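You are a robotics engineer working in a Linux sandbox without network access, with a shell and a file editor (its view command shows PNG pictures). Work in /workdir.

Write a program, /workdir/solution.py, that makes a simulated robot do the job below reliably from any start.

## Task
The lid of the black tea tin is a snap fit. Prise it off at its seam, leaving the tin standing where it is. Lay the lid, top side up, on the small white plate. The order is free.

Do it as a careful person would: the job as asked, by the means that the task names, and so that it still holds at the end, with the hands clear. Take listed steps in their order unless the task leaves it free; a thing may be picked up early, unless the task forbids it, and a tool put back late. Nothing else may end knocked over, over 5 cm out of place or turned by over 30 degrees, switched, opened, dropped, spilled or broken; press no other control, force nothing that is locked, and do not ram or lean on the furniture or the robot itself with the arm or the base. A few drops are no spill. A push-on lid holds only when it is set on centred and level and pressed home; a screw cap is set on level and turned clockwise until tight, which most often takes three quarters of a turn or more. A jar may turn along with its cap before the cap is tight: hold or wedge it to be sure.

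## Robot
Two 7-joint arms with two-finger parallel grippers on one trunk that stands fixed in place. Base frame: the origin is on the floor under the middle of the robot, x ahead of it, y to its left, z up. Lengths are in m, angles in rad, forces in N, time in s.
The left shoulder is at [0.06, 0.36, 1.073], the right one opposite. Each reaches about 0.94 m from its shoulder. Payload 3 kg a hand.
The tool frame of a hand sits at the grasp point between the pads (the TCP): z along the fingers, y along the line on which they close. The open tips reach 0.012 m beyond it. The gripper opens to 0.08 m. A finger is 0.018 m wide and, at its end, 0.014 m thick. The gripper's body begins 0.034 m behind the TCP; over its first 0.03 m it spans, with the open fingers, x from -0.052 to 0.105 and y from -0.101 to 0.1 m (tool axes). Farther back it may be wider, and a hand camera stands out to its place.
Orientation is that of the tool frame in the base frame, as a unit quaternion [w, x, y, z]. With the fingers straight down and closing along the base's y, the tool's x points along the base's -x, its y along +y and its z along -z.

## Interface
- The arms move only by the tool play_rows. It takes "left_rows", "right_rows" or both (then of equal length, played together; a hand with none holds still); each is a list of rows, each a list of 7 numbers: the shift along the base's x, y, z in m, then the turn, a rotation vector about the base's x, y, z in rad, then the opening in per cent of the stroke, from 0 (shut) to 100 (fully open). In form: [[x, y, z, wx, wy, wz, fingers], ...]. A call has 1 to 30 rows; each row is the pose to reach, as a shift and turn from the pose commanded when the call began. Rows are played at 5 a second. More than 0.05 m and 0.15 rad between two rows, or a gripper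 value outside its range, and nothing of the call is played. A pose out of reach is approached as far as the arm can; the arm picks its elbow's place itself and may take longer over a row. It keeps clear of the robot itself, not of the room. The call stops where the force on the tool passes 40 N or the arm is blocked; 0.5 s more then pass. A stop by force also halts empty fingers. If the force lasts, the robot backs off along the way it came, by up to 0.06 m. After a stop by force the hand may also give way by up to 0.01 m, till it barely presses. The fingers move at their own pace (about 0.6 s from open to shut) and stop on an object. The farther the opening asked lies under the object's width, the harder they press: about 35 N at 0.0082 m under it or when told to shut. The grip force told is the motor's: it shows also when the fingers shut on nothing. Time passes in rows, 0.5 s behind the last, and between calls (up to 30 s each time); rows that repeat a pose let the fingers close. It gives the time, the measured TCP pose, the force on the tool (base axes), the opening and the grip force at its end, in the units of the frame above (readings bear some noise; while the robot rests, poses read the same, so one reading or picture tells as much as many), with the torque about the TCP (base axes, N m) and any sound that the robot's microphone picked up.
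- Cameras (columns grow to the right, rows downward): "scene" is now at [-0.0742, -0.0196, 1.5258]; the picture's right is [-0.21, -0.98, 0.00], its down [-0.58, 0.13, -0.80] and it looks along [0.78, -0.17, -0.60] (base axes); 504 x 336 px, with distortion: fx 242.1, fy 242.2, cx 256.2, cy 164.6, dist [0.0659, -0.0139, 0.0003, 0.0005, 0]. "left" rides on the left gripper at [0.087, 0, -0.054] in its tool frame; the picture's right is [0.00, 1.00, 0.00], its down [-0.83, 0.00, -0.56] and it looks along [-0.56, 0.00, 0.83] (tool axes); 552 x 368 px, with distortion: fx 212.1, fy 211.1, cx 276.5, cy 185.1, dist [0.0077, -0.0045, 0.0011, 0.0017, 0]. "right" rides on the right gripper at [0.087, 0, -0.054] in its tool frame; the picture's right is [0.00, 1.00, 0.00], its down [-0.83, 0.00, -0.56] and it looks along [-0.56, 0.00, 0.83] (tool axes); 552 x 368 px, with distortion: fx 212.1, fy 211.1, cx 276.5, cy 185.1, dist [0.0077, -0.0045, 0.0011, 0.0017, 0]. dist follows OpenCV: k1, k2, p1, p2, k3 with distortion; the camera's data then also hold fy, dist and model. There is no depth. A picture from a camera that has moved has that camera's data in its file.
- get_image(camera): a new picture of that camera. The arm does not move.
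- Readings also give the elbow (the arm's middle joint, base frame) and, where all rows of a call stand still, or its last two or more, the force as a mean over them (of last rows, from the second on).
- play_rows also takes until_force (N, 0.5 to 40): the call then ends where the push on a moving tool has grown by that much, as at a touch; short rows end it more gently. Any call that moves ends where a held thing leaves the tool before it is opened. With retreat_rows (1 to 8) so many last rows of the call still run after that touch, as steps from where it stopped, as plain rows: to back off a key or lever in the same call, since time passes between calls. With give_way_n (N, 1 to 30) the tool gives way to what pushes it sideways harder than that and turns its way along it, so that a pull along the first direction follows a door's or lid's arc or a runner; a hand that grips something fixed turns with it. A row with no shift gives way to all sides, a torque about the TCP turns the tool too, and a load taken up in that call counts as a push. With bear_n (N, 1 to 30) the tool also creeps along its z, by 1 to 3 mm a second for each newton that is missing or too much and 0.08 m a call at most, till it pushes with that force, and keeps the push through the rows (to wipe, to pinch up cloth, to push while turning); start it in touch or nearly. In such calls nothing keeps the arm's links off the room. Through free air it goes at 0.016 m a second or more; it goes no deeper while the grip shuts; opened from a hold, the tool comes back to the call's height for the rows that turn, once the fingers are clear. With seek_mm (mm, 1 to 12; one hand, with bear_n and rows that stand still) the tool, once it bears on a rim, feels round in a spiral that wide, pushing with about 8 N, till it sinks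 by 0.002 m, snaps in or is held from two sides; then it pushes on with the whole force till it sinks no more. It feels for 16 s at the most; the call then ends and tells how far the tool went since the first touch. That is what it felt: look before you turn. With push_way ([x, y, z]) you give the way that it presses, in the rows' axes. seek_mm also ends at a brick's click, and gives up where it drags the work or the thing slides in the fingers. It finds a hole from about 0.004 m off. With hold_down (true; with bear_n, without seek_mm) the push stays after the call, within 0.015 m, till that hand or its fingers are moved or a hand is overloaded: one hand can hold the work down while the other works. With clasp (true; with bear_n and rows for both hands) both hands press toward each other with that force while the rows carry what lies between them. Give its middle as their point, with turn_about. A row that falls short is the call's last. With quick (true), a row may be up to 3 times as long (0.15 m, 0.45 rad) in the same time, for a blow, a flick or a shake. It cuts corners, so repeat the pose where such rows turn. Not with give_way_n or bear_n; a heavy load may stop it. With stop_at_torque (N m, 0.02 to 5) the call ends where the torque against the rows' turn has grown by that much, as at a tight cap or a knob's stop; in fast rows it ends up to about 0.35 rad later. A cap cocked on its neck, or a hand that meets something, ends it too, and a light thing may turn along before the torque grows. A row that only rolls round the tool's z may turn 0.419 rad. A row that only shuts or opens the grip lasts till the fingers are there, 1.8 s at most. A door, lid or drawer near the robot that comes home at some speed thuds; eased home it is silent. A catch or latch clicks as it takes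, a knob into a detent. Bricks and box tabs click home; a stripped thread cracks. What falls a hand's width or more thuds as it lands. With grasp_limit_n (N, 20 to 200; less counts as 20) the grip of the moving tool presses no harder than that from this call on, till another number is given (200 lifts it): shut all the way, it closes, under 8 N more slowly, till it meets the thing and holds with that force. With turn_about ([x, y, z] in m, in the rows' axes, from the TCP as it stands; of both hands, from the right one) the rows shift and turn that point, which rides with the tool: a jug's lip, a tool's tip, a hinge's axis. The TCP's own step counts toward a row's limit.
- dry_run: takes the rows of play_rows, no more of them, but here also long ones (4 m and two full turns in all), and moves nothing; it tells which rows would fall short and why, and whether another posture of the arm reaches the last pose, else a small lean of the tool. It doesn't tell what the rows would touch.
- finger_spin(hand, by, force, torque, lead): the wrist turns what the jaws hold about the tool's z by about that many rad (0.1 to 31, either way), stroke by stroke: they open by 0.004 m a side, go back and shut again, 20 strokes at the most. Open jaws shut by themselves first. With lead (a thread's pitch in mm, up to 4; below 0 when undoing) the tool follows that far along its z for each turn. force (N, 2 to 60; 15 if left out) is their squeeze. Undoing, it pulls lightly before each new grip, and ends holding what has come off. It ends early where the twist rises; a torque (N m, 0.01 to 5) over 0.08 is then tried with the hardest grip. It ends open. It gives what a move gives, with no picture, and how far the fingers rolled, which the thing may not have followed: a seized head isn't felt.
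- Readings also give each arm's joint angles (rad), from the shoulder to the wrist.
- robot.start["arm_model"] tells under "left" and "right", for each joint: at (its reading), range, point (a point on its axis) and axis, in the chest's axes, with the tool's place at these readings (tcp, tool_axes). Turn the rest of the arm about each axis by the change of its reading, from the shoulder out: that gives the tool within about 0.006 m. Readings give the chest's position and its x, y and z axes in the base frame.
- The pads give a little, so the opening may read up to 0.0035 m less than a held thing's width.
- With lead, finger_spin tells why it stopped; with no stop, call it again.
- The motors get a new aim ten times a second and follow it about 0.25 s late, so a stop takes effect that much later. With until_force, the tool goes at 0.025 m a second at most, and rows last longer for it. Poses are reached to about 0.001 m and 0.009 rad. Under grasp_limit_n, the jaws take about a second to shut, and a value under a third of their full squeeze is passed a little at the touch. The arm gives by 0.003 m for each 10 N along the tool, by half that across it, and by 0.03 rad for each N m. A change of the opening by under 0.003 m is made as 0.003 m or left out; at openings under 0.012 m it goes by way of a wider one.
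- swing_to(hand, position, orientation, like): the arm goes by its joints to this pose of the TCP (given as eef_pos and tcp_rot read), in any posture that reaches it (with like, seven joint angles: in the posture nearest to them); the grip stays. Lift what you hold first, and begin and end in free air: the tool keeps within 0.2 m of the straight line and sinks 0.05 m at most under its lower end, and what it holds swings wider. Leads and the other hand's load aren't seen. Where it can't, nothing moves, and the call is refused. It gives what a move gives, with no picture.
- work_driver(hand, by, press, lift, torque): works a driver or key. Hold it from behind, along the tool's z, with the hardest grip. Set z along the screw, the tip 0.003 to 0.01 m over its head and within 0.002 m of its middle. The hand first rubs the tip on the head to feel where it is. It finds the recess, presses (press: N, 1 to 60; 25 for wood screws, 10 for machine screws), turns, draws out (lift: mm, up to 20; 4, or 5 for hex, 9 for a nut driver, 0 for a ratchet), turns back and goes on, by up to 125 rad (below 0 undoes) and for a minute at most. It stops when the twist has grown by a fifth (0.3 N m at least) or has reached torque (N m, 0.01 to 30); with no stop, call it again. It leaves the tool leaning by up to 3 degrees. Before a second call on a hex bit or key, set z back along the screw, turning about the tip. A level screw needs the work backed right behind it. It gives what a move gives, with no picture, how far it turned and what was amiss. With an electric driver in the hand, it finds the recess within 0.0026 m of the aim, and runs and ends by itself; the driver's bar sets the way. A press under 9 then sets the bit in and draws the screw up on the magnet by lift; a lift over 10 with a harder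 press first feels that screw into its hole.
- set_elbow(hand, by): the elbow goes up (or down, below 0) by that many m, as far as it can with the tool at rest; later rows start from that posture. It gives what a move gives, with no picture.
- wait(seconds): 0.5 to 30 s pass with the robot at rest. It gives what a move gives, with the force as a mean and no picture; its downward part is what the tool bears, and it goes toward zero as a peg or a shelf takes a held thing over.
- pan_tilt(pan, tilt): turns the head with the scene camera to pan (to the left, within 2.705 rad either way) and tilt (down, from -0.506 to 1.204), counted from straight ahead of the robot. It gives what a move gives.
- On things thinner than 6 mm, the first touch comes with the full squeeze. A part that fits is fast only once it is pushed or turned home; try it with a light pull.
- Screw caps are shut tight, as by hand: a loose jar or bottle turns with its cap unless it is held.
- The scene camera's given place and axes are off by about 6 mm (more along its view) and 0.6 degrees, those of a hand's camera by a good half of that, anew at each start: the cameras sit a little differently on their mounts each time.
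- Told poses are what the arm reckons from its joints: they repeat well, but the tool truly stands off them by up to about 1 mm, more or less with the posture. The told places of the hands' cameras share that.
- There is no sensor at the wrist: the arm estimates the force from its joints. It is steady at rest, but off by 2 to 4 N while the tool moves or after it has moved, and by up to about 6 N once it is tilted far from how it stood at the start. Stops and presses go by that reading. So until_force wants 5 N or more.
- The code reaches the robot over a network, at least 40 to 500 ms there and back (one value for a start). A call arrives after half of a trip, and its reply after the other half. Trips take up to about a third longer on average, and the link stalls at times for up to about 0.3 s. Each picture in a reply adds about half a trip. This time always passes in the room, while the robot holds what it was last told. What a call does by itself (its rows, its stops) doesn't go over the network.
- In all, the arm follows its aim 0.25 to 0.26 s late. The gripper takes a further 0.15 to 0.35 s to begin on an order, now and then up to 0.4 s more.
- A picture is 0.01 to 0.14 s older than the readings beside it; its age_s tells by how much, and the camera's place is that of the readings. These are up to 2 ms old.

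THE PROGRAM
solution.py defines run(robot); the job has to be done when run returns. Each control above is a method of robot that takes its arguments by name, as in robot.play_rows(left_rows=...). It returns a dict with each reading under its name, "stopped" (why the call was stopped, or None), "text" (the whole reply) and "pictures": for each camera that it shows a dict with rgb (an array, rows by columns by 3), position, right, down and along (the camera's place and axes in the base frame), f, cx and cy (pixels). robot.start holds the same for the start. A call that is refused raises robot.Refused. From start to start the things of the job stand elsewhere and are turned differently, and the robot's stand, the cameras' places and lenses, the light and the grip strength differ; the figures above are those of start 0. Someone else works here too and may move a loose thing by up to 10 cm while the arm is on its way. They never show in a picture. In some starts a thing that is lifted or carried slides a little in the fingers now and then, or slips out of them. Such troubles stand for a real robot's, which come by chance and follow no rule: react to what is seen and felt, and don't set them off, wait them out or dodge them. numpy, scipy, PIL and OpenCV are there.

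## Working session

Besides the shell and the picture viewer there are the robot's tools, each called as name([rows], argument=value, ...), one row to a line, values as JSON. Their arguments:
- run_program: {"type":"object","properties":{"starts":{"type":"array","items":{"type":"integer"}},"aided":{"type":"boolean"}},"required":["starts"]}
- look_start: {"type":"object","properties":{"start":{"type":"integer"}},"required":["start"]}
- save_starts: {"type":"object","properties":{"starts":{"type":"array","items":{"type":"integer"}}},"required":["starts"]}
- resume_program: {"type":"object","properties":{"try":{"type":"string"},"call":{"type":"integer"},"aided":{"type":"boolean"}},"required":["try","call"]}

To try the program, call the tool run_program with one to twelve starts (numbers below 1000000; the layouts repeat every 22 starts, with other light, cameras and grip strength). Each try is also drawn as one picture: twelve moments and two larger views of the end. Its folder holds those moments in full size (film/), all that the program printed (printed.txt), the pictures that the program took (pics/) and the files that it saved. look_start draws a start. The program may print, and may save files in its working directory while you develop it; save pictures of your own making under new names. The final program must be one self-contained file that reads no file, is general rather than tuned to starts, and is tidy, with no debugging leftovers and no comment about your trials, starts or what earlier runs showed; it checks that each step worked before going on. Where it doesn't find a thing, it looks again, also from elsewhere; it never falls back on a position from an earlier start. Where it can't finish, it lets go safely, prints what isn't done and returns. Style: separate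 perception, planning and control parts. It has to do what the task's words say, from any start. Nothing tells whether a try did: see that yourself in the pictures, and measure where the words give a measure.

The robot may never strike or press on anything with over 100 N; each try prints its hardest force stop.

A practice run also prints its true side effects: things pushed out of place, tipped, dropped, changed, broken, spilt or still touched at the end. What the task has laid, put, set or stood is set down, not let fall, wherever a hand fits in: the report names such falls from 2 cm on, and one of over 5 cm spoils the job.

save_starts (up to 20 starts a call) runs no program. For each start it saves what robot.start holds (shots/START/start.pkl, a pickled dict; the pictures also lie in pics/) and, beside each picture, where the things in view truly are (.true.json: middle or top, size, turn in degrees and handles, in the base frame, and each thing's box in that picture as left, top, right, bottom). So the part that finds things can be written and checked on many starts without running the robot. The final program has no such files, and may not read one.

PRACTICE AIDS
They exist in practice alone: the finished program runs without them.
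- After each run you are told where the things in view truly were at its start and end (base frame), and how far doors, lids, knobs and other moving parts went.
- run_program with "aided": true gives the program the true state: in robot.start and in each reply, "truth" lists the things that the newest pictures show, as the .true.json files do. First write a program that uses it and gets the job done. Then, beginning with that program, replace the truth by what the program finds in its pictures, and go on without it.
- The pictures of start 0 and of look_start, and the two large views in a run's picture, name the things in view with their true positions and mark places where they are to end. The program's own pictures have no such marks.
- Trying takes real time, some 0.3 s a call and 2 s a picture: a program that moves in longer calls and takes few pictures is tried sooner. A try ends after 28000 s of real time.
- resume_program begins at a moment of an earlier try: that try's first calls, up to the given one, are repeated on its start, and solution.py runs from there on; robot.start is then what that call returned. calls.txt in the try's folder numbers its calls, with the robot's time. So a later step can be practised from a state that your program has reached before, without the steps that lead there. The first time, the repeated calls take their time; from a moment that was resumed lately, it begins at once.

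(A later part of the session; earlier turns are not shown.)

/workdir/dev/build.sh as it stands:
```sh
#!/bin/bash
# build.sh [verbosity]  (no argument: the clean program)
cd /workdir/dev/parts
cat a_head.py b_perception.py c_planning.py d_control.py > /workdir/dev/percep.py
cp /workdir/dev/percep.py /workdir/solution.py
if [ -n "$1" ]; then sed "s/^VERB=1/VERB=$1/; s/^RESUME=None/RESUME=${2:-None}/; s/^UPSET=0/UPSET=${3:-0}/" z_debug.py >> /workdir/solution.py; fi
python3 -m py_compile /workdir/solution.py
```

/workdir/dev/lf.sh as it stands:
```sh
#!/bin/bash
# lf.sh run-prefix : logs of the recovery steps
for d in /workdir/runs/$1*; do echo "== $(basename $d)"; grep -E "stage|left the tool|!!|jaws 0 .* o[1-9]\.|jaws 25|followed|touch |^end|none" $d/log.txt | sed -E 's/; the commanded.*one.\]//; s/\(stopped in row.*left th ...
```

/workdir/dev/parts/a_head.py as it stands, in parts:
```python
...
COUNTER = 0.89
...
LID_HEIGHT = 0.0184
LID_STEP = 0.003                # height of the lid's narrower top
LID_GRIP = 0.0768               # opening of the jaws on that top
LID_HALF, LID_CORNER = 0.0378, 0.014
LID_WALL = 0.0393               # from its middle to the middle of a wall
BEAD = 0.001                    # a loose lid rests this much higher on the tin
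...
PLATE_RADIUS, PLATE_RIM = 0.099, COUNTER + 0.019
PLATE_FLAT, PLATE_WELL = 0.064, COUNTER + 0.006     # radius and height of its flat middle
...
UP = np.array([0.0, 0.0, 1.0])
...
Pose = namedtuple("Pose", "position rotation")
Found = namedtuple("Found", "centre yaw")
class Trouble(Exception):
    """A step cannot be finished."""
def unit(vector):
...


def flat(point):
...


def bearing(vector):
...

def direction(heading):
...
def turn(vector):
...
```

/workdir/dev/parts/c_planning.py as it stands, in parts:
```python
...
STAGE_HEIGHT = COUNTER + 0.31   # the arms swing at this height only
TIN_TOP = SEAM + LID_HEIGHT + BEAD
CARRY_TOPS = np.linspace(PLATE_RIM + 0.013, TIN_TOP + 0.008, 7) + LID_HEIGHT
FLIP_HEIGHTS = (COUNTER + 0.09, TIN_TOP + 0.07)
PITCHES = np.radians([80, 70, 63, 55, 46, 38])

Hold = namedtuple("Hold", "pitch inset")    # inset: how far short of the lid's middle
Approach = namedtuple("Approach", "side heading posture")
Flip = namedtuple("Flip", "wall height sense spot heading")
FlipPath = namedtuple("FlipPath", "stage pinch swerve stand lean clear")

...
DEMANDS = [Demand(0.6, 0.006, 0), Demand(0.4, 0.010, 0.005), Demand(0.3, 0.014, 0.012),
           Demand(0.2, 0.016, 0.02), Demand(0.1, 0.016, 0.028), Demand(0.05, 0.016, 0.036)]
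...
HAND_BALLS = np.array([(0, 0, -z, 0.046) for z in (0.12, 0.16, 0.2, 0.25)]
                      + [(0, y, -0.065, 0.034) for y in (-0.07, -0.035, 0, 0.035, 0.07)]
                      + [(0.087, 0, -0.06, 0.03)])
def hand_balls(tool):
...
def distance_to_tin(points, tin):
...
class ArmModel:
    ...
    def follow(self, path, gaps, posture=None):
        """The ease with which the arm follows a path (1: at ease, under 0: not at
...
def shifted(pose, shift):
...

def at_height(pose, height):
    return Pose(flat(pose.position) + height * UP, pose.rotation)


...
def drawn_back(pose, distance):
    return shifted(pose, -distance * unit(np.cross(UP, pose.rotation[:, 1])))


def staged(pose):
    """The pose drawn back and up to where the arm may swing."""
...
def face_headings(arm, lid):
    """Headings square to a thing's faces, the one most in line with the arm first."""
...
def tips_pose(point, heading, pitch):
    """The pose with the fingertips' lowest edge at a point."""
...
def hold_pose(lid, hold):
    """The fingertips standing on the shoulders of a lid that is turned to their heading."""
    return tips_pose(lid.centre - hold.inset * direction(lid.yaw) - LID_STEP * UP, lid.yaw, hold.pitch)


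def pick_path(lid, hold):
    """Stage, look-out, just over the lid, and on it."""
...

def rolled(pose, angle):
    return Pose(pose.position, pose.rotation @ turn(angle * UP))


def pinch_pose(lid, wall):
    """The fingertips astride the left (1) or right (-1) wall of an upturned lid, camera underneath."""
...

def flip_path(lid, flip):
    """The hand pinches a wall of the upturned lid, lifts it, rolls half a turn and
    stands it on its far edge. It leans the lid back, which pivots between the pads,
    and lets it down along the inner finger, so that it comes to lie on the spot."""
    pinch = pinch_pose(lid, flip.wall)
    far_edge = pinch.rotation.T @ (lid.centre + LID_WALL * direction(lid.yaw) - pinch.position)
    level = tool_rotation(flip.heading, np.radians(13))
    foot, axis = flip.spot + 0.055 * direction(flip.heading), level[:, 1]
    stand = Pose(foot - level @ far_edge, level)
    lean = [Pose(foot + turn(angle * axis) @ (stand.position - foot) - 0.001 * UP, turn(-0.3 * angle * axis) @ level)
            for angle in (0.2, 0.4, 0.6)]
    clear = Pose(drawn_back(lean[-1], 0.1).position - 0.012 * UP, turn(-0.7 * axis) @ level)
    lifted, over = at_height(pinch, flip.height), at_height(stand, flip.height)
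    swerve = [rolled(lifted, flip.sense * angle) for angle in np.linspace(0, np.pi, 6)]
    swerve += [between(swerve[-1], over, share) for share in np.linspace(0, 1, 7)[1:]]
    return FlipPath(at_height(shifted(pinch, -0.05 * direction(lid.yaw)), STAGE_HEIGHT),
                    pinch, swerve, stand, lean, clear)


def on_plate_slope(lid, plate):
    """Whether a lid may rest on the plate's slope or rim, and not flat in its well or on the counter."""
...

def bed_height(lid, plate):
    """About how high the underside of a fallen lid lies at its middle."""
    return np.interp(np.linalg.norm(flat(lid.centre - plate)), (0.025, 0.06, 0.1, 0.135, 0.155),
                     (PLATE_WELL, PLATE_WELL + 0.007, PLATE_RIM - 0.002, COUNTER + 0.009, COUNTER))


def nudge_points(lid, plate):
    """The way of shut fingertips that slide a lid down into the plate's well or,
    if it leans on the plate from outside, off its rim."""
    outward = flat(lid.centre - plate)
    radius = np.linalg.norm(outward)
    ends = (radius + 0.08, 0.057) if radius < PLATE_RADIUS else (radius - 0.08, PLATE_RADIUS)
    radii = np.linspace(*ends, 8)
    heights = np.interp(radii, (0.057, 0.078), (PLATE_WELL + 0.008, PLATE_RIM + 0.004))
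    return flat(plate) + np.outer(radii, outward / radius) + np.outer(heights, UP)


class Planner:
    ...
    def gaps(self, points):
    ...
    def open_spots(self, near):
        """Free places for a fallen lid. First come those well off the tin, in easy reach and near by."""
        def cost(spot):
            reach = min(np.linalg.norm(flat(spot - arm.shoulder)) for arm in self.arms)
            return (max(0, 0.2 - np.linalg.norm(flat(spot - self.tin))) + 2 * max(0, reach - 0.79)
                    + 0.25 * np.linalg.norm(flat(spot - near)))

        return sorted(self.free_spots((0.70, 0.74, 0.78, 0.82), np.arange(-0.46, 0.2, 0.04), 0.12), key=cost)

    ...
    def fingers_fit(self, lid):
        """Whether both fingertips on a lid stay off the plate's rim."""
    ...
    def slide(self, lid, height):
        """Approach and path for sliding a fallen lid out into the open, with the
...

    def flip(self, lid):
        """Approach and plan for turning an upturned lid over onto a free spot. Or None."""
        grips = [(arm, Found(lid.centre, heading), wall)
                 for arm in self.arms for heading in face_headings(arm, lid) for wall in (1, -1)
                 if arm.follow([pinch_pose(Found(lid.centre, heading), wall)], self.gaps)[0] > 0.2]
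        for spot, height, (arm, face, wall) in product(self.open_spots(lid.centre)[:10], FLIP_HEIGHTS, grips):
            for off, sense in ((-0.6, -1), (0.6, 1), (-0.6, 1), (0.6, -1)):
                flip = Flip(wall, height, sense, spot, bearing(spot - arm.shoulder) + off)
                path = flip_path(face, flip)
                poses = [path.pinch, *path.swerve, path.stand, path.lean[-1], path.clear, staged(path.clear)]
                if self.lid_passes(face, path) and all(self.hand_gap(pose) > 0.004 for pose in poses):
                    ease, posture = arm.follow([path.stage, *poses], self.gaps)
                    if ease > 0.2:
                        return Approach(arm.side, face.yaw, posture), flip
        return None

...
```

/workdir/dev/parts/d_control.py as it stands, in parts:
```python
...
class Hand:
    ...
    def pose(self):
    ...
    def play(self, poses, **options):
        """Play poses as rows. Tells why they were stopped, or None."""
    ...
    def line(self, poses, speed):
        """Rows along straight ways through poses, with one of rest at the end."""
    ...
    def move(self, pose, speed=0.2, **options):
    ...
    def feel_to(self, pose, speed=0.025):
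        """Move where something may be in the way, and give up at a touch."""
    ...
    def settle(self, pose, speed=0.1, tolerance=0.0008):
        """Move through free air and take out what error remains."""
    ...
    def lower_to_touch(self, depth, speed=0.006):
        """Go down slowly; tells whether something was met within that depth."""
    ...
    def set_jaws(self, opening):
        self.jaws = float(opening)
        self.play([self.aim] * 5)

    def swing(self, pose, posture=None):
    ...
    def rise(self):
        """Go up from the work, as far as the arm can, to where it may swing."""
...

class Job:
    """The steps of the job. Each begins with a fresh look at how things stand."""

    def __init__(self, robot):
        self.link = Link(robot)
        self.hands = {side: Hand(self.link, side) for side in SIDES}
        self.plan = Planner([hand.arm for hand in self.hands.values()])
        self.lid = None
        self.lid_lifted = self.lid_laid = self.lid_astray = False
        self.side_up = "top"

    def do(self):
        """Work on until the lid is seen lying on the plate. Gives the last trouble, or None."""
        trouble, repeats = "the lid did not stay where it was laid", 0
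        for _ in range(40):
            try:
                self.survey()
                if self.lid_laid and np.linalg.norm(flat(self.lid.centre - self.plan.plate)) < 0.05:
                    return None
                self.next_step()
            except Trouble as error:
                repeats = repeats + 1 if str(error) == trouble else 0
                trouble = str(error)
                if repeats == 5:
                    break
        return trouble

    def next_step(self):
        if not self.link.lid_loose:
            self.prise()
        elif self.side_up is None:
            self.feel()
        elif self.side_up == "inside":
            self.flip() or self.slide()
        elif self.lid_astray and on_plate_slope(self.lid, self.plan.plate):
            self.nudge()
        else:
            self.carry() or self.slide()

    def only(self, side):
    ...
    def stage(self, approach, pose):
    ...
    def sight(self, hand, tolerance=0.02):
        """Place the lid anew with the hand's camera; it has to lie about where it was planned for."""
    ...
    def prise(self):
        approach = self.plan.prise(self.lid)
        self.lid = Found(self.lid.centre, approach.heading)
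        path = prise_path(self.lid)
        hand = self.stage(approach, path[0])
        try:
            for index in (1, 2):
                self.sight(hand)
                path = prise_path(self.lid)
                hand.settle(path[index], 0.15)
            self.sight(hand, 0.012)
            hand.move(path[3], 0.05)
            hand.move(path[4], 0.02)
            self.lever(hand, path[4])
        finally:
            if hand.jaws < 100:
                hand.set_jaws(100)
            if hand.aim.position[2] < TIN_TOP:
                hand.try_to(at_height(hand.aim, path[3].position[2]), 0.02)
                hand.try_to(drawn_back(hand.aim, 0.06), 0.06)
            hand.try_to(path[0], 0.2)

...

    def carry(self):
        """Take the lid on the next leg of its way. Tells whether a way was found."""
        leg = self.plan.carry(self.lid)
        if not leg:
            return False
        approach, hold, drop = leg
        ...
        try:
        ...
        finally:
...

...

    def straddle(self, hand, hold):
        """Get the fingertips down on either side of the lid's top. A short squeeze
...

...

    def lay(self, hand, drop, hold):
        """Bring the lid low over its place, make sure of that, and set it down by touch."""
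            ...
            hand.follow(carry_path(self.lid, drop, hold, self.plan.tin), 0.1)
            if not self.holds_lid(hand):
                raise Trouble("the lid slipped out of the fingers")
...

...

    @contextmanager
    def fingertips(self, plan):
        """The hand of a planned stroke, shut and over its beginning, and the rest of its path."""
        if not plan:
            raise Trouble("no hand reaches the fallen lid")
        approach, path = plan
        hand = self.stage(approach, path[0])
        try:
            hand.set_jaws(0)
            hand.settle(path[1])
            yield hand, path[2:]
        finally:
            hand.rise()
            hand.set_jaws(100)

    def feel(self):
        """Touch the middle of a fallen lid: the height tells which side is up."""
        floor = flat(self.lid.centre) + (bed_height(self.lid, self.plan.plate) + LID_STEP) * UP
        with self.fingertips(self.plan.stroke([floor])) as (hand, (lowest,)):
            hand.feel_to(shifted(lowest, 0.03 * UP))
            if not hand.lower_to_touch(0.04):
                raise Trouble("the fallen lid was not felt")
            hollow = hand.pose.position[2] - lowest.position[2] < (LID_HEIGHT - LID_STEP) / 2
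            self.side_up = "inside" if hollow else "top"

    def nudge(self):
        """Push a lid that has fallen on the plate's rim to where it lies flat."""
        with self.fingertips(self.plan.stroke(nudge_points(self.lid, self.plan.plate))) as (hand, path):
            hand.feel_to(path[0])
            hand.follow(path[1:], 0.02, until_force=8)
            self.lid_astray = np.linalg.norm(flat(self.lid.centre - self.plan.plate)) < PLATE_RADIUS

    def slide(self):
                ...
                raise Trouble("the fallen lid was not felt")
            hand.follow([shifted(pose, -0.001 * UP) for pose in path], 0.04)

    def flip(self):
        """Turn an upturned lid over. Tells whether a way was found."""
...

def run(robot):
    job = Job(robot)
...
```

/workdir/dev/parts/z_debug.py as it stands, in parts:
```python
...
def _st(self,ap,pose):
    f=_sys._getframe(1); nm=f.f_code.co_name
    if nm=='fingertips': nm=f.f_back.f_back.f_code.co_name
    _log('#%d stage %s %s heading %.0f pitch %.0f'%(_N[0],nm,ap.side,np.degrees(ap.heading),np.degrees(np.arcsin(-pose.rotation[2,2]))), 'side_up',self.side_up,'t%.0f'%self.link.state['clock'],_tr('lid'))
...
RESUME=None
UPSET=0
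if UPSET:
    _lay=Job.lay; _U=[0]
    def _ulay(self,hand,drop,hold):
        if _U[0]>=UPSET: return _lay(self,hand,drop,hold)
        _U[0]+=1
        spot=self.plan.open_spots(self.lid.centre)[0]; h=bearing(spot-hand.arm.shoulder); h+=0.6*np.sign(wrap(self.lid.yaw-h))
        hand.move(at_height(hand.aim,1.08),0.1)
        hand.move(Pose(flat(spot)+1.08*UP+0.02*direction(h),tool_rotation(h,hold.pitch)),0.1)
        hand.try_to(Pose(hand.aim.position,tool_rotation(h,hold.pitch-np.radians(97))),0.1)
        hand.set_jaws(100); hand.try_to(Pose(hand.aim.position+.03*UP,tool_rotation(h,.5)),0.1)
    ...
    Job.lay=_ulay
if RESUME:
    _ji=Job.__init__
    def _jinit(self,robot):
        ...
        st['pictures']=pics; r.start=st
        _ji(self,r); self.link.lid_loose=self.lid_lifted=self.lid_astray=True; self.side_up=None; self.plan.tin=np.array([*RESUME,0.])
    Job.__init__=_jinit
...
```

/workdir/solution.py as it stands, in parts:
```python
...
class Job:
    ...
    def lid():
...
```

```bash
cd /workdir/dev; sed -i 's/hand.follow(\[shifted(pose, -0.001 \* UP) for pose in path\], 0.04)/hand.follow([shifted(pose, -0.0025 * UP) for pose in path], 0.04)/' parts/d_control.py; sed -i 's/np.linspace(PLATE_RIM + 0.013,/np.linspace(PLATE_RIM + 0.015,/' parts/c_planning.py; ./build.sh 2 "(0.726,-0.118)"; sed -n 56,61p ../runs/036_start27/calls.txt
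```

```text
56 95.8 s play_rows
57 97.2 s play_rows
58 99.2 s play_rows
59 104.0 s swing_to
60 104.1 s get_image
61 107.1 s play_rows
```

resume_program(try="036_start27", call=59, aided=true)

```text
start 27: the program ran to its end; ended at 321 s after 95 calls; force stops 0; side effects: none; picture: runs/046_start27/film.png
truly, at the start (base frame, m): tea tin middle [0.727, -0.117, 0.946], turned 135.0 degrees; lid middle [0.727, -0.117, 0.997], turned 135.0 degrees; side plate middle [0.789, 0.239, 0.9], turned -178.0 degrees; table spoon middle [0.706, -0.352, 0.895], turned -90.0 degrees; gas range oven dial middle [0.555, 0.447, 0.803], turned to 0.0 degrees (shut 0.0, open 260.0)
truly, at the end (base frame, m): tea tin middle [0.726, -0.118, 0.946], turned 134.0 degrees; lid middle [0.796, 0.24, 0.905], turned -9.0 degrees; side plate middle [0.798, 0.239, 0.9], turned 174.0 degrees
truly, parts that move: gas range oven dial turns from 0 (shut) to 260 (open) degrees: 0 at the start, 0 to 0 on the way, 0 at the end; pot cabinet drawer slides from 0 (shut) to 390 (open) mm: 0 at the start, 0 to 0 on the way, 0 at the end
troubles 0
```

```bash
cd /workdir; dev/lf.sh 046 60 150; dev/build.sh 2 "(0.804,-0.290)"
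```

```text
== 046_start27
#6 stage feel left heading -84 pitch 46 side_up None t115 lid(819 -12 890-908 y-30 t180)
  #12 touch True tipz 0.8930 F [0.6 1.6 0.2] lid(819 -12 890-908 y-30 t180)
#22 stage flip left heading -28 pitch 70 side_up inside t161 lid(819 -12 890-908 y-30 t180)
  #31 jaws 0 left o2.5 g29 z0.9094 Fz-0.4 lid(818 -12 890-908 y-30 t180)
  #33 followed z0.9516 o2.5 F [ 0.8 -0.4  3. ] lid(759 111 904-988 y19 t83) sid(789 239 890-910 y-178 t0)
  #34 touch True tipz 0.9271 F [ 0.2 -1.9  4.2] lid(758 110 891-975 y22 t83)
#46 stage feel left heading -22 pitch 80 side_up None t227 lid(708 102 890-908 y19 t0)
  #51 touch True tipz 0.9078 F [-0.7  0.4  4.4] lid(708 102 890-908 y19 t0)
#60 stage carry left heading 19 pitch 80 side_up top t261 lid(708 102 890-908 y19 t0)
  #82 touch True tipz 0.9111 F [ 1.2  0.8 -0.2] lid(796 240 896-914 y-9 t0)
end lid(796 240 896-914 y-9 t0) tea(726 -118 890-1003 y134 t0)
```

resume_program(try="036_start20", call=59, aided=true)

```text
start 20: the program ran to its end; ended at 521 s after 169 calls; force stops 0; side effects: none; picture: runs/047_start20/film.png
truly, at the start (base frame, m): tea tin middle [0.805, -0.29, 0.946], turned 20.0 degrees; lid middle [0.805, -0.29, 0.997], turned 20.0 degrees; side plate middle [0.937, 0.215, 0.9], turned 50.0 degrees
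truly, at the end (base frame, m): tea tin middle [0.804, -0.29, 0.946], turned 21.0 degrees; lid middle [0.934, 0.214, 0.905], turned 171.0 degrees; side plate middle [0.937, 0.215, 0.9], turned 50.0 degrees
truly, parts that move: pot cabinet drawer slides from 0 (shut) to 390 (open) mm: 0 at the start, 0 to 0 on the way, 0 at the end
troubles 2
```

```bash
cd /workdir; dev/lf.sh 047 60 150
```

```text
== 047_start20
#6 stage feel right heading -10 pitch 80 side_up None t119 lid(744 -135 890-908 y22 t180)
  #11 touch True tipz 0.8932 F [ 0.7 -0.9  0.6] lid(744 -135 890-908 y22 t180)
#21 stage flip left heading -68 pitch 70 side_up inside t161 lid(744 -135 890-908 y22 t180)
  #33 jaws 0 left o2.7 g27 z0.9097 Fz0.9 lid(744 -134 890-908 y22 t180)
  #34 t193 ['stopped in row 30 (left hand): the held thing left the tool lid(701 -196 890-908 y-107 t180)
  #34 !! Trouble ('the left hand did not get where it should (left the tool)
  #34 followed z0.9807 o0.0 F [ 0.8 -0.8  0.4] lid(701 -196 890-908 y-107 t180) sid(937 215 890-910 y50 t0)
#44 stage feel right heading 95 pitch 80 side_up None t214 lid(701 -196 890-908 y-107 t180)
  #49 touch True tipz 0.8933 F [ 0.5 -0.9  1.3] lid(701 -196 890-908 y-107 t180)
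#59 stage flip left heading -17 pitch 70 side_up inside t251 lid(701 -196 890-908 y-107 t180)
  #67 jaws 0 left o2.7 g27 z0.9097 Fz2.3 lid(701 -195 890-908 y-108 t180)
  #68 t277 ['stopped in row 30 (left hand): the held thing left the tool lid(712 -124 890-908 y117 t180)
  #68 !! Trouble ('the left hand did not get where it should (left the tool)
  #68 followed z0.9802 o0.0 F [-0.1  0.1  1.1] lid(712 -124 890-908 y117 t180) sid(937 215 890-910 y50 t0)
#78 stage feel right heading 20 pitch 80 side_up None t297 lid(712 -124 890-908 y117 t180)
  #83 touch True tipz 0.8931 F [ 0.3 -0.4  0.3] lid(712 -124 890-908 y117 t180)
#93 stage flip left heading -63 pitch 70 side_up inside t340 lid(712 -124 890-908 y117 t180)
  #101 jaws 0 left o2.7 g27 z0.9098 Fz1.7 lid(712 -124 890-908 y117 t180)
  #103 followed z0.9504 o2.7 F [ 0.7 -0.7  2.7] lid(759 -101 901-985 y-177 t83) sid(937 215 890-910 y50 t0)
  #104 touch True tipz 0.9281 F [ 1.8 -0.2  5. ] lid(760 -102 890-974 y-177 t83)
#117 stage feel left heading -35 pitch 80 side_up None t410 lid(708 -96 890-908 y173 t0)
  #123 touch True tipz 0.9082 F [ 0.5 -0.6  1.6] lid(708 -96 890-908 y173 t0)
#133 stage carry left heading -4 pitch 55 side_up top t454 lid(708 -96 890-908 y173 t0)
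  #156 touch True tipz 0.9128 F [ 1.4 -0.4  3.5] lid(934 214 896-914 y171 t0)
end lid(934 214 896-914 y171 t0) tea(804 -290 890-1003 y21 t0)
```

```bash
cd /workdir/dev; cat > /tmp/edit6.py <<'EOF'
def sub(s,a,b,n=1):
    assert s.count(a)>=1,a
    return s.replace(a,b)
p='/workdir/dev/parts/c_planning.py'
s=open(p).read()
s=sub(s,'''Hold = namedtuple("Hold", "pitch inset")    # inset: how far short of the lid's middle
''','''# How a hand holds the lid. inset: how far short of its middle. wall: 0 for the hold
# across its top, 1 or -1 for a pinch of the left or right wall of an upturned lid.
Hold = namedtuple("Hold", "pitch inset wall roll", defaults=(0, 0.0))
''')
s=sub(s,'"wall height sense spot heading"','"hold height sense spot heading"')
s=sub(s,'"stage pinch swerve stand lean clear"','"swerve stand lean clear"')
s=sub(s,'unit(np.cross(UP, pose.rotation[:, 1]))','unit(flat(pose.rotation[:, 2]))')
a=s.index('def rolled(pose'); b=s.index('def flip_path')
s=s[:a]+s[b:]
s=sub(s,'def at_height(pose','''def rolled(pose, angle):
    return Pose(pose.position, pose.rotation @ turn(angle * UP))


def at_height(pose''')
s=sub(s,'''    """The fingertips standing on the shoulders of a lid that is turned to their heading."""
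    return tips_pose(lid.centre - hold.inset * direction(lid.yaw) - LID_STEP * UP, lid.yaw, hold.pitch)
''','''    """The fingertips on the shoulders, or astride a wall, of a lid that is turned to their heading."""
    point = lid.centre - hold.inset * direction(lid.yaw) + hold.wall * LID_WALL * direction(lid.yaw + np.pi / 2)
    depth = LID_HEIGHT - LID_STEP - 0.002 if hold.wall else LID_STEP
    return rolled(tips_pose(point - depth * UP, lid.yaw, hold.pitch), hold.roll)
''')
s=sub(s,'pinch = pinch_pose(lid, flip.wall)','pinch = hold_pose(lid, flip.hold)')
s=sub(s,'''    return FlipPath(at_height(shifted(pinch, -0.05 * direction(lid.yaw)), STAGE_HEIGHT),
                    pinch, swerve, stand, lean, clear)''','''    return FlipPath(swerve, stand, lean, clear)''')
a=s.index('def bed_height'); b=s.index('def nudge_points')
s=s[:a]+s[b:]
s=sub(s,'''                    + 0.25 * np.linalg.norm(flat(spot - near)))''','''                    + 0.5 * max(0, 0.76 - spot[0]) + 0.25 * np.linalg.norm(flat(spot - near)))''')
s=sub(s,"First come those well off the tin, in easy reach and near by.","First come those well off the tin and\n        the counter's edge, in easy reach and near by.")
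s=s[:s.index('    def flip(self')]+'''    def fetch(self, lid):
        """The leg that takes an upturned lid, by a wall, to an open spot. Or None."""
        holds = [Hold(pitch, 0.006, wall) for pitch, wall in product(PITCHES, (1, -1))]
        legs = (self.leg(arm, lid, spot, DEMANDS[3], holds)
                for spot, arm in product(self.open_spots(lid.centre)[:6], self.arms))
        return next(filter(None, legs), None)

    def flip(self, lid):
        """Approach and plan for turning an upturned lid over onto an open spot. Or None.
        The pinch is made with the camera underneath, so that it is on top after the roll."""
        grips = [(arm, Found(lid.centre, heading), Hold(np.radians(70), 0.011, wall, np.pi))
                 for arm in self.arms for heading in face_headings(arm, lid) for wall in (1, -1)]
        grips = [(arm, face, hold) for arm, face, hold in grips
                 if self.fingers_fit(face) and arm.follow([hold_pose(face, hold)], self.gaps)[0] > 0.2]
        for spot, height, (arm, face, hold) in product(self.open_spots(lid.centre)[:10], FLIP_HEIGHTS, grips):
            for off, sense in ((-0.6, -1), (0.6, 1), (-0.6, 1), (0.6, -1)):
                flip = Flip(hold, height, sense, spot, bearing(spot - arm.shoulder) + off)
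                pinch, path = hold_pose(face, hold), flip_path(face, flip)
                poses = [staged(pinch), pinch, *path.swerve, path.stand, path.lean[-1], path.clear, staged(path.clear)]
                if self.lid_passes(lid, pinch, path) and all(self.hand_gap(pose) > 0.004 for pose in poses):
                    ease, posture = arm.follow(poses, self.gaps)
                    if ease > 0.2:
                        return Approach(arm.side, face.yaw, posture), flip
        return None

    def hand_gap(self, pose):
        return (self.gaps(hand_balls(pose)) - HAND_BALLS[:, 3]).min()

    def lid_passes(self, lid, pinch, path):
        """Whether the pinched lid stays off the tin as it is turned, and off the plate as it is stood up."""
        middle = pinch.rotation.T @ (lid.centre - pinch.position)
        middles = np.array([pose.position + pose.rotation @ middle for pose in [*path.swerve[1:], path.stand]])
        return (distance_to_tin(middles, self.tin).min() > 0.055
                and np.linalg.norm(flat(middles[-1] - self.plate)) > PLATE_RADIUS + 0.05)
'''
open(p,'w').write(s)

p='/workdir/dev/parts/a_head.py'
s=open(p).read()
s=sub(s,"LID_GRIP = 0.0768               # opening of the jaws on that top\n","LID_GRIP = 0.0768               # opening of the jaws on that top\nWALL_GRIP = 0.003               # and on one of the lid's walls\n")
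open(p,'w').write(s)

p='/workdir/dev/parts/d_control.py'
s=open(p).read()
s=sub(s,'''        elif self.side_up is None:
            self.feel()
        elif self.side_up == "inside":
            self.flip() or self.slide()
        elif self.lid_astray and on_plate_slope(self.lid, self.plan.plate):
            self.nudge()
        else:
            self.carry() or self.slide()
''','''        elif self.side_up is None and on_plate_slope(self.lid, self.plan.plate):
            self.nudge()
        elif self.side_up is None:
            self.feel()
        elif self.side_up == "top":
            leg = self.plan.carry(self.lid)
            self.carry(*leg) if leg else self.slide()
        elif self.on_plate():
            self.carry(*required(self.plan.fetch(self.lid)))
        else:
            flip = self.plan.flip(self.lid)
            self.flip(*flip) if flip else self.slide()

    def on_plate(self):
        return np.linalg.norm(flat(self.lid.centre - self.plan.plate)) < 0.05
''')
s=sub(s,'if self.lid_laid and np.linalg.norm(flat(self.lid.centre - self.plan.plate)) < 0.05:','if self.lid_laid and self.on_plate():')
s=sub(s,'''        self.lid_lifted = self.lid_laid = self.lid_astray = False
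        self.side_up = "top"
''','''        self.lid_lifted = self.lid_laid = False
        self.side_up = "top"    # or "inside"; None when the lid may have fallen
''')
a=s.index('    def carry(self):'); b=s.index('    def straddle')
s=s[:a]+'''    @contextmanager
    def handling(self, approach, hold):
        """The hand, staged for a hold of the lid. If the work is broken off, it sets
        down what it still holds; in the end it lets go and rises."""
        self.lid = Found(self.lid.centre, approach.heading)
        hand = self.stage(approach, pick_path(self.lid, hold)[0])
        self.lid_laid, self.side_up = False, None
        try:
            yield hand
        finally:
            if self.holds_lid(hand, hold):
                hand.lower_to_touch(hand.aim.position[2] - COUNTER, 0.02)
            self.let_go(hand, hold)
            hand.rise()
            hand.set_jaws(100)

    @staticmethod
    def holds_lid(hand, hold):
        return hand.jaws == 0 and abs(hand.opening - (WALL_GRIP if hold.wall else LID_GRIP)) < 0.0025

    @staticmethod
    def let_go(hand, hold):
        hand.set_jaws(50 if hold.wall else 100)

    def carry(self, approach, hold, drop):
        """Take the lid on one leg of its way."""
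        with self.handling(approach, hold) as hand:
            (self.pinch if hold.wall else self.pick)(hand, hold)
            self.lay(hand, drop, hold)
            self.side_up = "inside" if hold.wall else "top"

'''+s[b:]
s=sub(s,'if not self.holds_lid(hand):','if not self.holds_lid(hand, hold):')
s=sub(s,'''                    hand.set_jaws(100)
                    hand.move(shifted(hand.aim, 0.012 * UP), 0.03)
                    self.lid_laid = onto_plate
''','''                    self.let_go(hand, hold)
                    hand.move(shifted(hand.aim, 0.016 * UP), 0.03)
                    self.lid_laid = onto_plate and not hold.wall
''')
s=sub(s,'''    def lay(self''','''    def pinch(self, hand, hold):
        """Take an upturned lid by a wall, with one finger inside it."""
        hand.settle(shifted(hold_pose(self.lid, hold), 0.1 * UP))
        self.sight(hand)
        astride = hold_pose(self.lid, hold)
        hand.set_jaws(30)
        hand.settle(shifted(astride, 0.03 * UP))
        hand.feel_to(shifted(astride, 0.006 * UP))
        hand.lower_to_touch(0.006)
        hand.set_jaws(0)
        if not self.holds_lid(hand, hold):
            raise Trouble("the fingers missed the lid's wall")

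    def lay(self''')
s=sub(s,'''        if not plan:
            raise Trouble("no hand reaches the fallen lid")
        approach, path = plan
''','''        approach, path = required(plan)
''')
s=sub(s,'''        floor = flat(self.lid.centre) + (bed_height(self.lid, self.plan.plate) + LID_STEP) * UP
''','''        floor = self.lid.centre - (LID_HEIGHT - LID_STEP) * UP
''')
s=sub(s,'''            hand.follow(path[1:], 0.02, until_force=8)
            self.lid_astray = np.linalg.norm(flat(self.lid.centre - self.plan.plate)) < PLATE_RADIUS
''','''            hand.play(hand.line(path[1:], 0.02), until_force=8)
''')
a=s.index('    def flip(self):'); b=s.index('def run(robot)')
s=s[:a]+'''    def flip(self, approach, flip):
        """Turn an upturned lid over."""
        with self.handling(approach, flip.hold) as hand:
            self.pinch(hand, flip.hold)
            path = flip_path(self.lid, flip)
            hand.follow([*path.swerve, shifted(path.stand, 0.015 * UP)], 0.2)
            if not self.holds_lid(hand, flip.hold) or not hand.lower_to_touch(0.03):
                raise Trouble("the lid could not be stood on its edge")
            hand.play(hand.line(path.lean, 0.015))
            self.let_go(hand, flip.hold)
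            hand.move(path.clear, 0.04)


'''+s[b:]
s=sub(s,'''class Job:''','''def required(plan):
    if not plan:
        raise Trouble("no hand reaches the lid where it lies")
    return plan


class Job:''')
s=sub(s,'''        self.jaws = float(opening)
        self.play([self.aim] * 5)
''','''        if opening != self.jaws:
            self.jaws = float(opening)
            self.play([self.aim] * 5)
''')
s=sub(s,'''            if hand.jaws < 100:
                hand.set_jaws(100)
''','''            hand.set_jaws(100)
''')
open(p,'w').write(s)

p='/workdir/dev/parts/z_debug.py'
s=open(p).read()
s=sub(s,"if nm=='fingertips'","if nm in('fingertips','handling')")
s=sub(s,"self.lid_lifted=self.lid_astray=True","self.lid_lifted=True")
a=s.index('if UPSET:'); b=s.index('if RESUME:')
s=s[:a]+'''if UPSET:
    _ns=Job.next_step; _U=[0]
    def _uns(self):
        if _U[0] or self.side_up!='inside': return _ns(self)
        pl=self.plan; holds=[Hold(p,.006,w) for p,w in product(PITCHES,(1,-1))]
        leg=next(filter(None,(pl.leg(a,self.lid,flat(pl.plate)+PLATE_WELL*UP,DEMANDS[3]._replace(shortfall=UPSET/1000),holds) for a in pl.arms)))
        self.carry(*leg); _U[0]=1; self.side_up=None
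    Job.next_step=_uns
'''+s[b:]
open(p,'w').write(s)
EOF
python3 /tmp/edit6.py && ./build.sh 2 "(0.726,-0.118)" 40; grep -n "astray\|pinch_pose\|bed_height" parts/*.py
```

```text
(no output)
```

resume_program(try="036_start27", call=59, aided=true)

```text
start 27: the program ran to its end; ended at 921 s after 373 calls; force stops 0; side effects: none; picture: runs/048_start27/film.png
truly, at the start (base frame, m): tea tin middle [0.727, -0.117, 0.946], turned 135.0 degrees; lid middle [0.727, -0.117, 0.997], turned 135.0 degrees; side plate middle [0.789, 0.239, 0.9], turned -178.0 degrees; table spoon middle [0.706, -0.352, 0.895], turned -90.0 degrees; gas range oven dial middle [0.555, 0.447, 0.803], turned to 0.0 degrees (shut 0.0, open 260.0)
truly, at the end (base frame, m): tea tin middle [0.726, -0.118, 0.946], turned 134.0 degrees; lid middle [0.786, 0.24, 0.905], turned -99.0 degrees; side plate middle [0.789, 0.239, 0.9], turned -178.0 degrees
truly, parts that move: gas range oven dial turns from 0 (shut) to 260 (open) degrees: 0 at the start, 0 to 0 on the way, 0 at the end; pot cabinet drawer slides from 0 (shut) to 390 (open) mm: 0 at the start, 0 to 0 on the way, 0 at the end; gas range front right knob turns from 0 (shut) to 160 (open) degrees: 0 at the start, 0 to 0 on the way, 0 at the end
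troubles 4
```

```bash
cd /workdir; dev/lf.sh 048 60 150
```

```text
== 048_start27
#6 stage feel left heading -84 pitch 46 side_up None t115 lid(819 -12 890-908 y-30 t180)
  #12 touch True tipz 0.8930 F [0.8 1.2 1.1] lid(819 -12 890-908 y-30 t180)
#22 stage carry left heading -28 pitch 70 side_up inside t158 lid(819 -12 890-908 y-30 t180)
  #30 touch False tipz 0.8954 F [ 0.5  1.7 -0.1] lid(819 -12 890-908 y-30 t180)
  #31 jaws 0 left o2.5 g30 z0.9099 Fz0.0 lid(819 -11 890-908 y-30 t180)
  #33 v5 find side plate camz 1.02: none
  #40 touch True tipz 0.9017 F [1.2 1.  1.4] lid(783 240 896-914 y-9 t180)
#51 stage feel left heading -9 pitch 80 side_up None t215 lid(783 240 896-914 y-9 t180)
  #56 touch True tipz 0.8992 F [1.3 1.  0.3] lid(783 240 896-914 y-9 t180)
#65 stage carry left heading -10 pitch 80 side_up inside t250 lid(783 240 896-914 y-9 t180)
  #72 touch False tipz 0.9009 F [0.5 0.7 0.4] lid(783 240 896-914 y-9 t180)
  #73 jaws 0 left o2.5 g28 z0.9144 Fz0.5 lid(784 240 896-914 y-9 t180)
  #76 touch True tipz 0.8949 F [1.  1.2 1.9] lid(779 60 890-908 y-23 t180)
#87 stage flip left heading -24 pitch 70 side_up inside t299 lid(779 60 890-908 y-23 t180)
  #94 touch False tipz 0.9007 F [0.8 0.9 0.9] lid(779 60 890-908 y-23 t180)
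  #95 jaws 0 left o2.5 g29 z0.9094 Fz1.2 lid(779 60 890-908 y-22 t180)
  #96 t319 ['stopped in row 16 (left hand): the held thing left the tool lid(815 30 890-908 y-93 t180)
  #96 !! Trouble ('the left hand did not get where it should (left the tool)
  #96 followed z0.9805 o0.0 F [ 1.2  0.7 -0.4] lid(815 30 890-908 y-93 t180) sid(789 239 890-910 y-178 t0)
#106 stage feel left heading 5 pitch 70 side_up None t334 lid(815 30 890-908 y-93 t180)
  #111 touch True tipz 0.8929 F [-0.9  0.6  1.8] lid(815 30 890-908 y-93 t180)
#120 stage slide right heading 27 pitch 70 side_up inside t370 lid(815 30 890-908 y-93 t180)
  #127 touch True tipz 0.8919 F [ 0.8 -1.9  1.8] lid(815 30 890-908 y-93 t180)
  #128 followed z0.9062 o0.0 F [ 2.6 -1.9  4.1] lid(768 54 890-908 y-87 t180) sid(789 239 890-910 y-178 t0)
#137 stage flip right heading 4 pitch 70 side_up inside t415 lid(768 54 890-908 y-87 t180)
  #145 touch False tipz 0.9011 F [ 0.  -0.8  2.6] lid(768 54 890-908 y-87 t180)
  #146 jaws 0 right o2.5 g29 z0.9097 Fz2.9 lid(767 55 890-909 y-87 t179)
  #148 followed z0.9505 o2.5 F [-1.7 -3.5  0.9] lid(873 -332 903-986 y60 t87) sid(789 239 890-910 y-178 t0)
  #149 touch True tipz 0.9266 F [-2.7 -1.7  4. ] lid(874 -331 890-973 y60 t87)
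#162 stage feel right heading 1 pitch 70 side_up None t482 lid(908 -351 890-908 y59 t180)
  #167 touch True tipz 0.8919 F [ 0.4 -2.   1.6] lid(908 -351 890-908 y59 t180)
#177 stage flip right heading -31 pitch 70 side_up inside t523 lid(908 -351 890-908 y59 t180)
  #184 touch False tipz 0.9013 F [-0.5 -0.4  1.6] lid(908 -351 890-908 y59 t180)
  #185 jaws 0 right o2.5 g30 z0.9098 Fz1.8 lid(907 -351 890-909 y60 t179)
  #187 followed z0.9512 o2.5 F [-2.4 -3.1  1.4] lid(870 -417 902-986 y-127 t83) sid(789 239 890-910 y-178 t0)
  #188 touch True tipz 0.9278 F [-2.9 -2.4  4.2] lid(870 -417 890-974 y-127 t83)
#201 stage feel right heading -2 pitch 80 side_up None t585 lid(828 -386 890-908 y-128 t0)
  #206 touch True tipz 0.9071 F [ 0.  -1.3  3.5] lid(828 -386 890-908 y-127 t0)
#216 stage carry right heading -37 pitch 80 side_up top t622 lid(828 -386 890-908 y-127 t0)
  #236 t659 ['heard: thud', 'stopped in row 9 (right hand): the held thing left the tool lid(723 61 890-908 y-48 t0)
  #236 !! Trouble ('the right hand did not get where it should (left the tool)
#245 stage feel left heading -24 pitch 80 side_up None t675 lid(723 61 890-908 y-48 t0)
  #250 touch True tipz 0.9080 F [1.3 0.7 0.7] lid(723 61 890-908 y-48 t0)
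#259 stage carry left heading 42 pitch 80 side_up top t709 lid(723 61 890-908 y-48 t0)
  #273 t734 ['stopped in row 4 (left hand): the held thing left the tool lid(721 63 890-908 y-48 t0)
  #273 !! Trouble ('the left hand did not get where it should (left the tool)
#282 stage feel left heading -24 pitch 80 side_up None t748 lid(721 63 890-908 y-48 t0)
  #287 touch True tipz 0.9078 F [1.  0.6 1.5] lid(721 63 890-908 y-48 t0)
#296 stage carry left heading 43 pitch 80 side_up top t783 lid(721 63 890-908 y-48 t0)
  #315 t814 ['stopped in row 8 (left hand): the held thing left the tool lid(730 92 890-908 y-60 t0)
  #315 !! Trouble ('the left hand did not get where it should (left the tool)
#324 stage feel left heading -22 pitch 80 side_up None t829 lid(730 92 890-908 y-60 t0)
  #329 touch True tipz 0.9079 F [0.7 1.6 1.2] lid(730 91 890-908 y-60 t0)
#338 stage carry left heading 31 pitch 80 side_up top t863 lid(730 91 890-908 y-60 t0)
  #360 touch True tipz 0.9109 F [1.1 1.2 0.3] lid(786 240 896-914 y-99 t0)
end lid(786 240 896-914 y-99 t0) tea(726 -118 890-1003 y134 t0)
```

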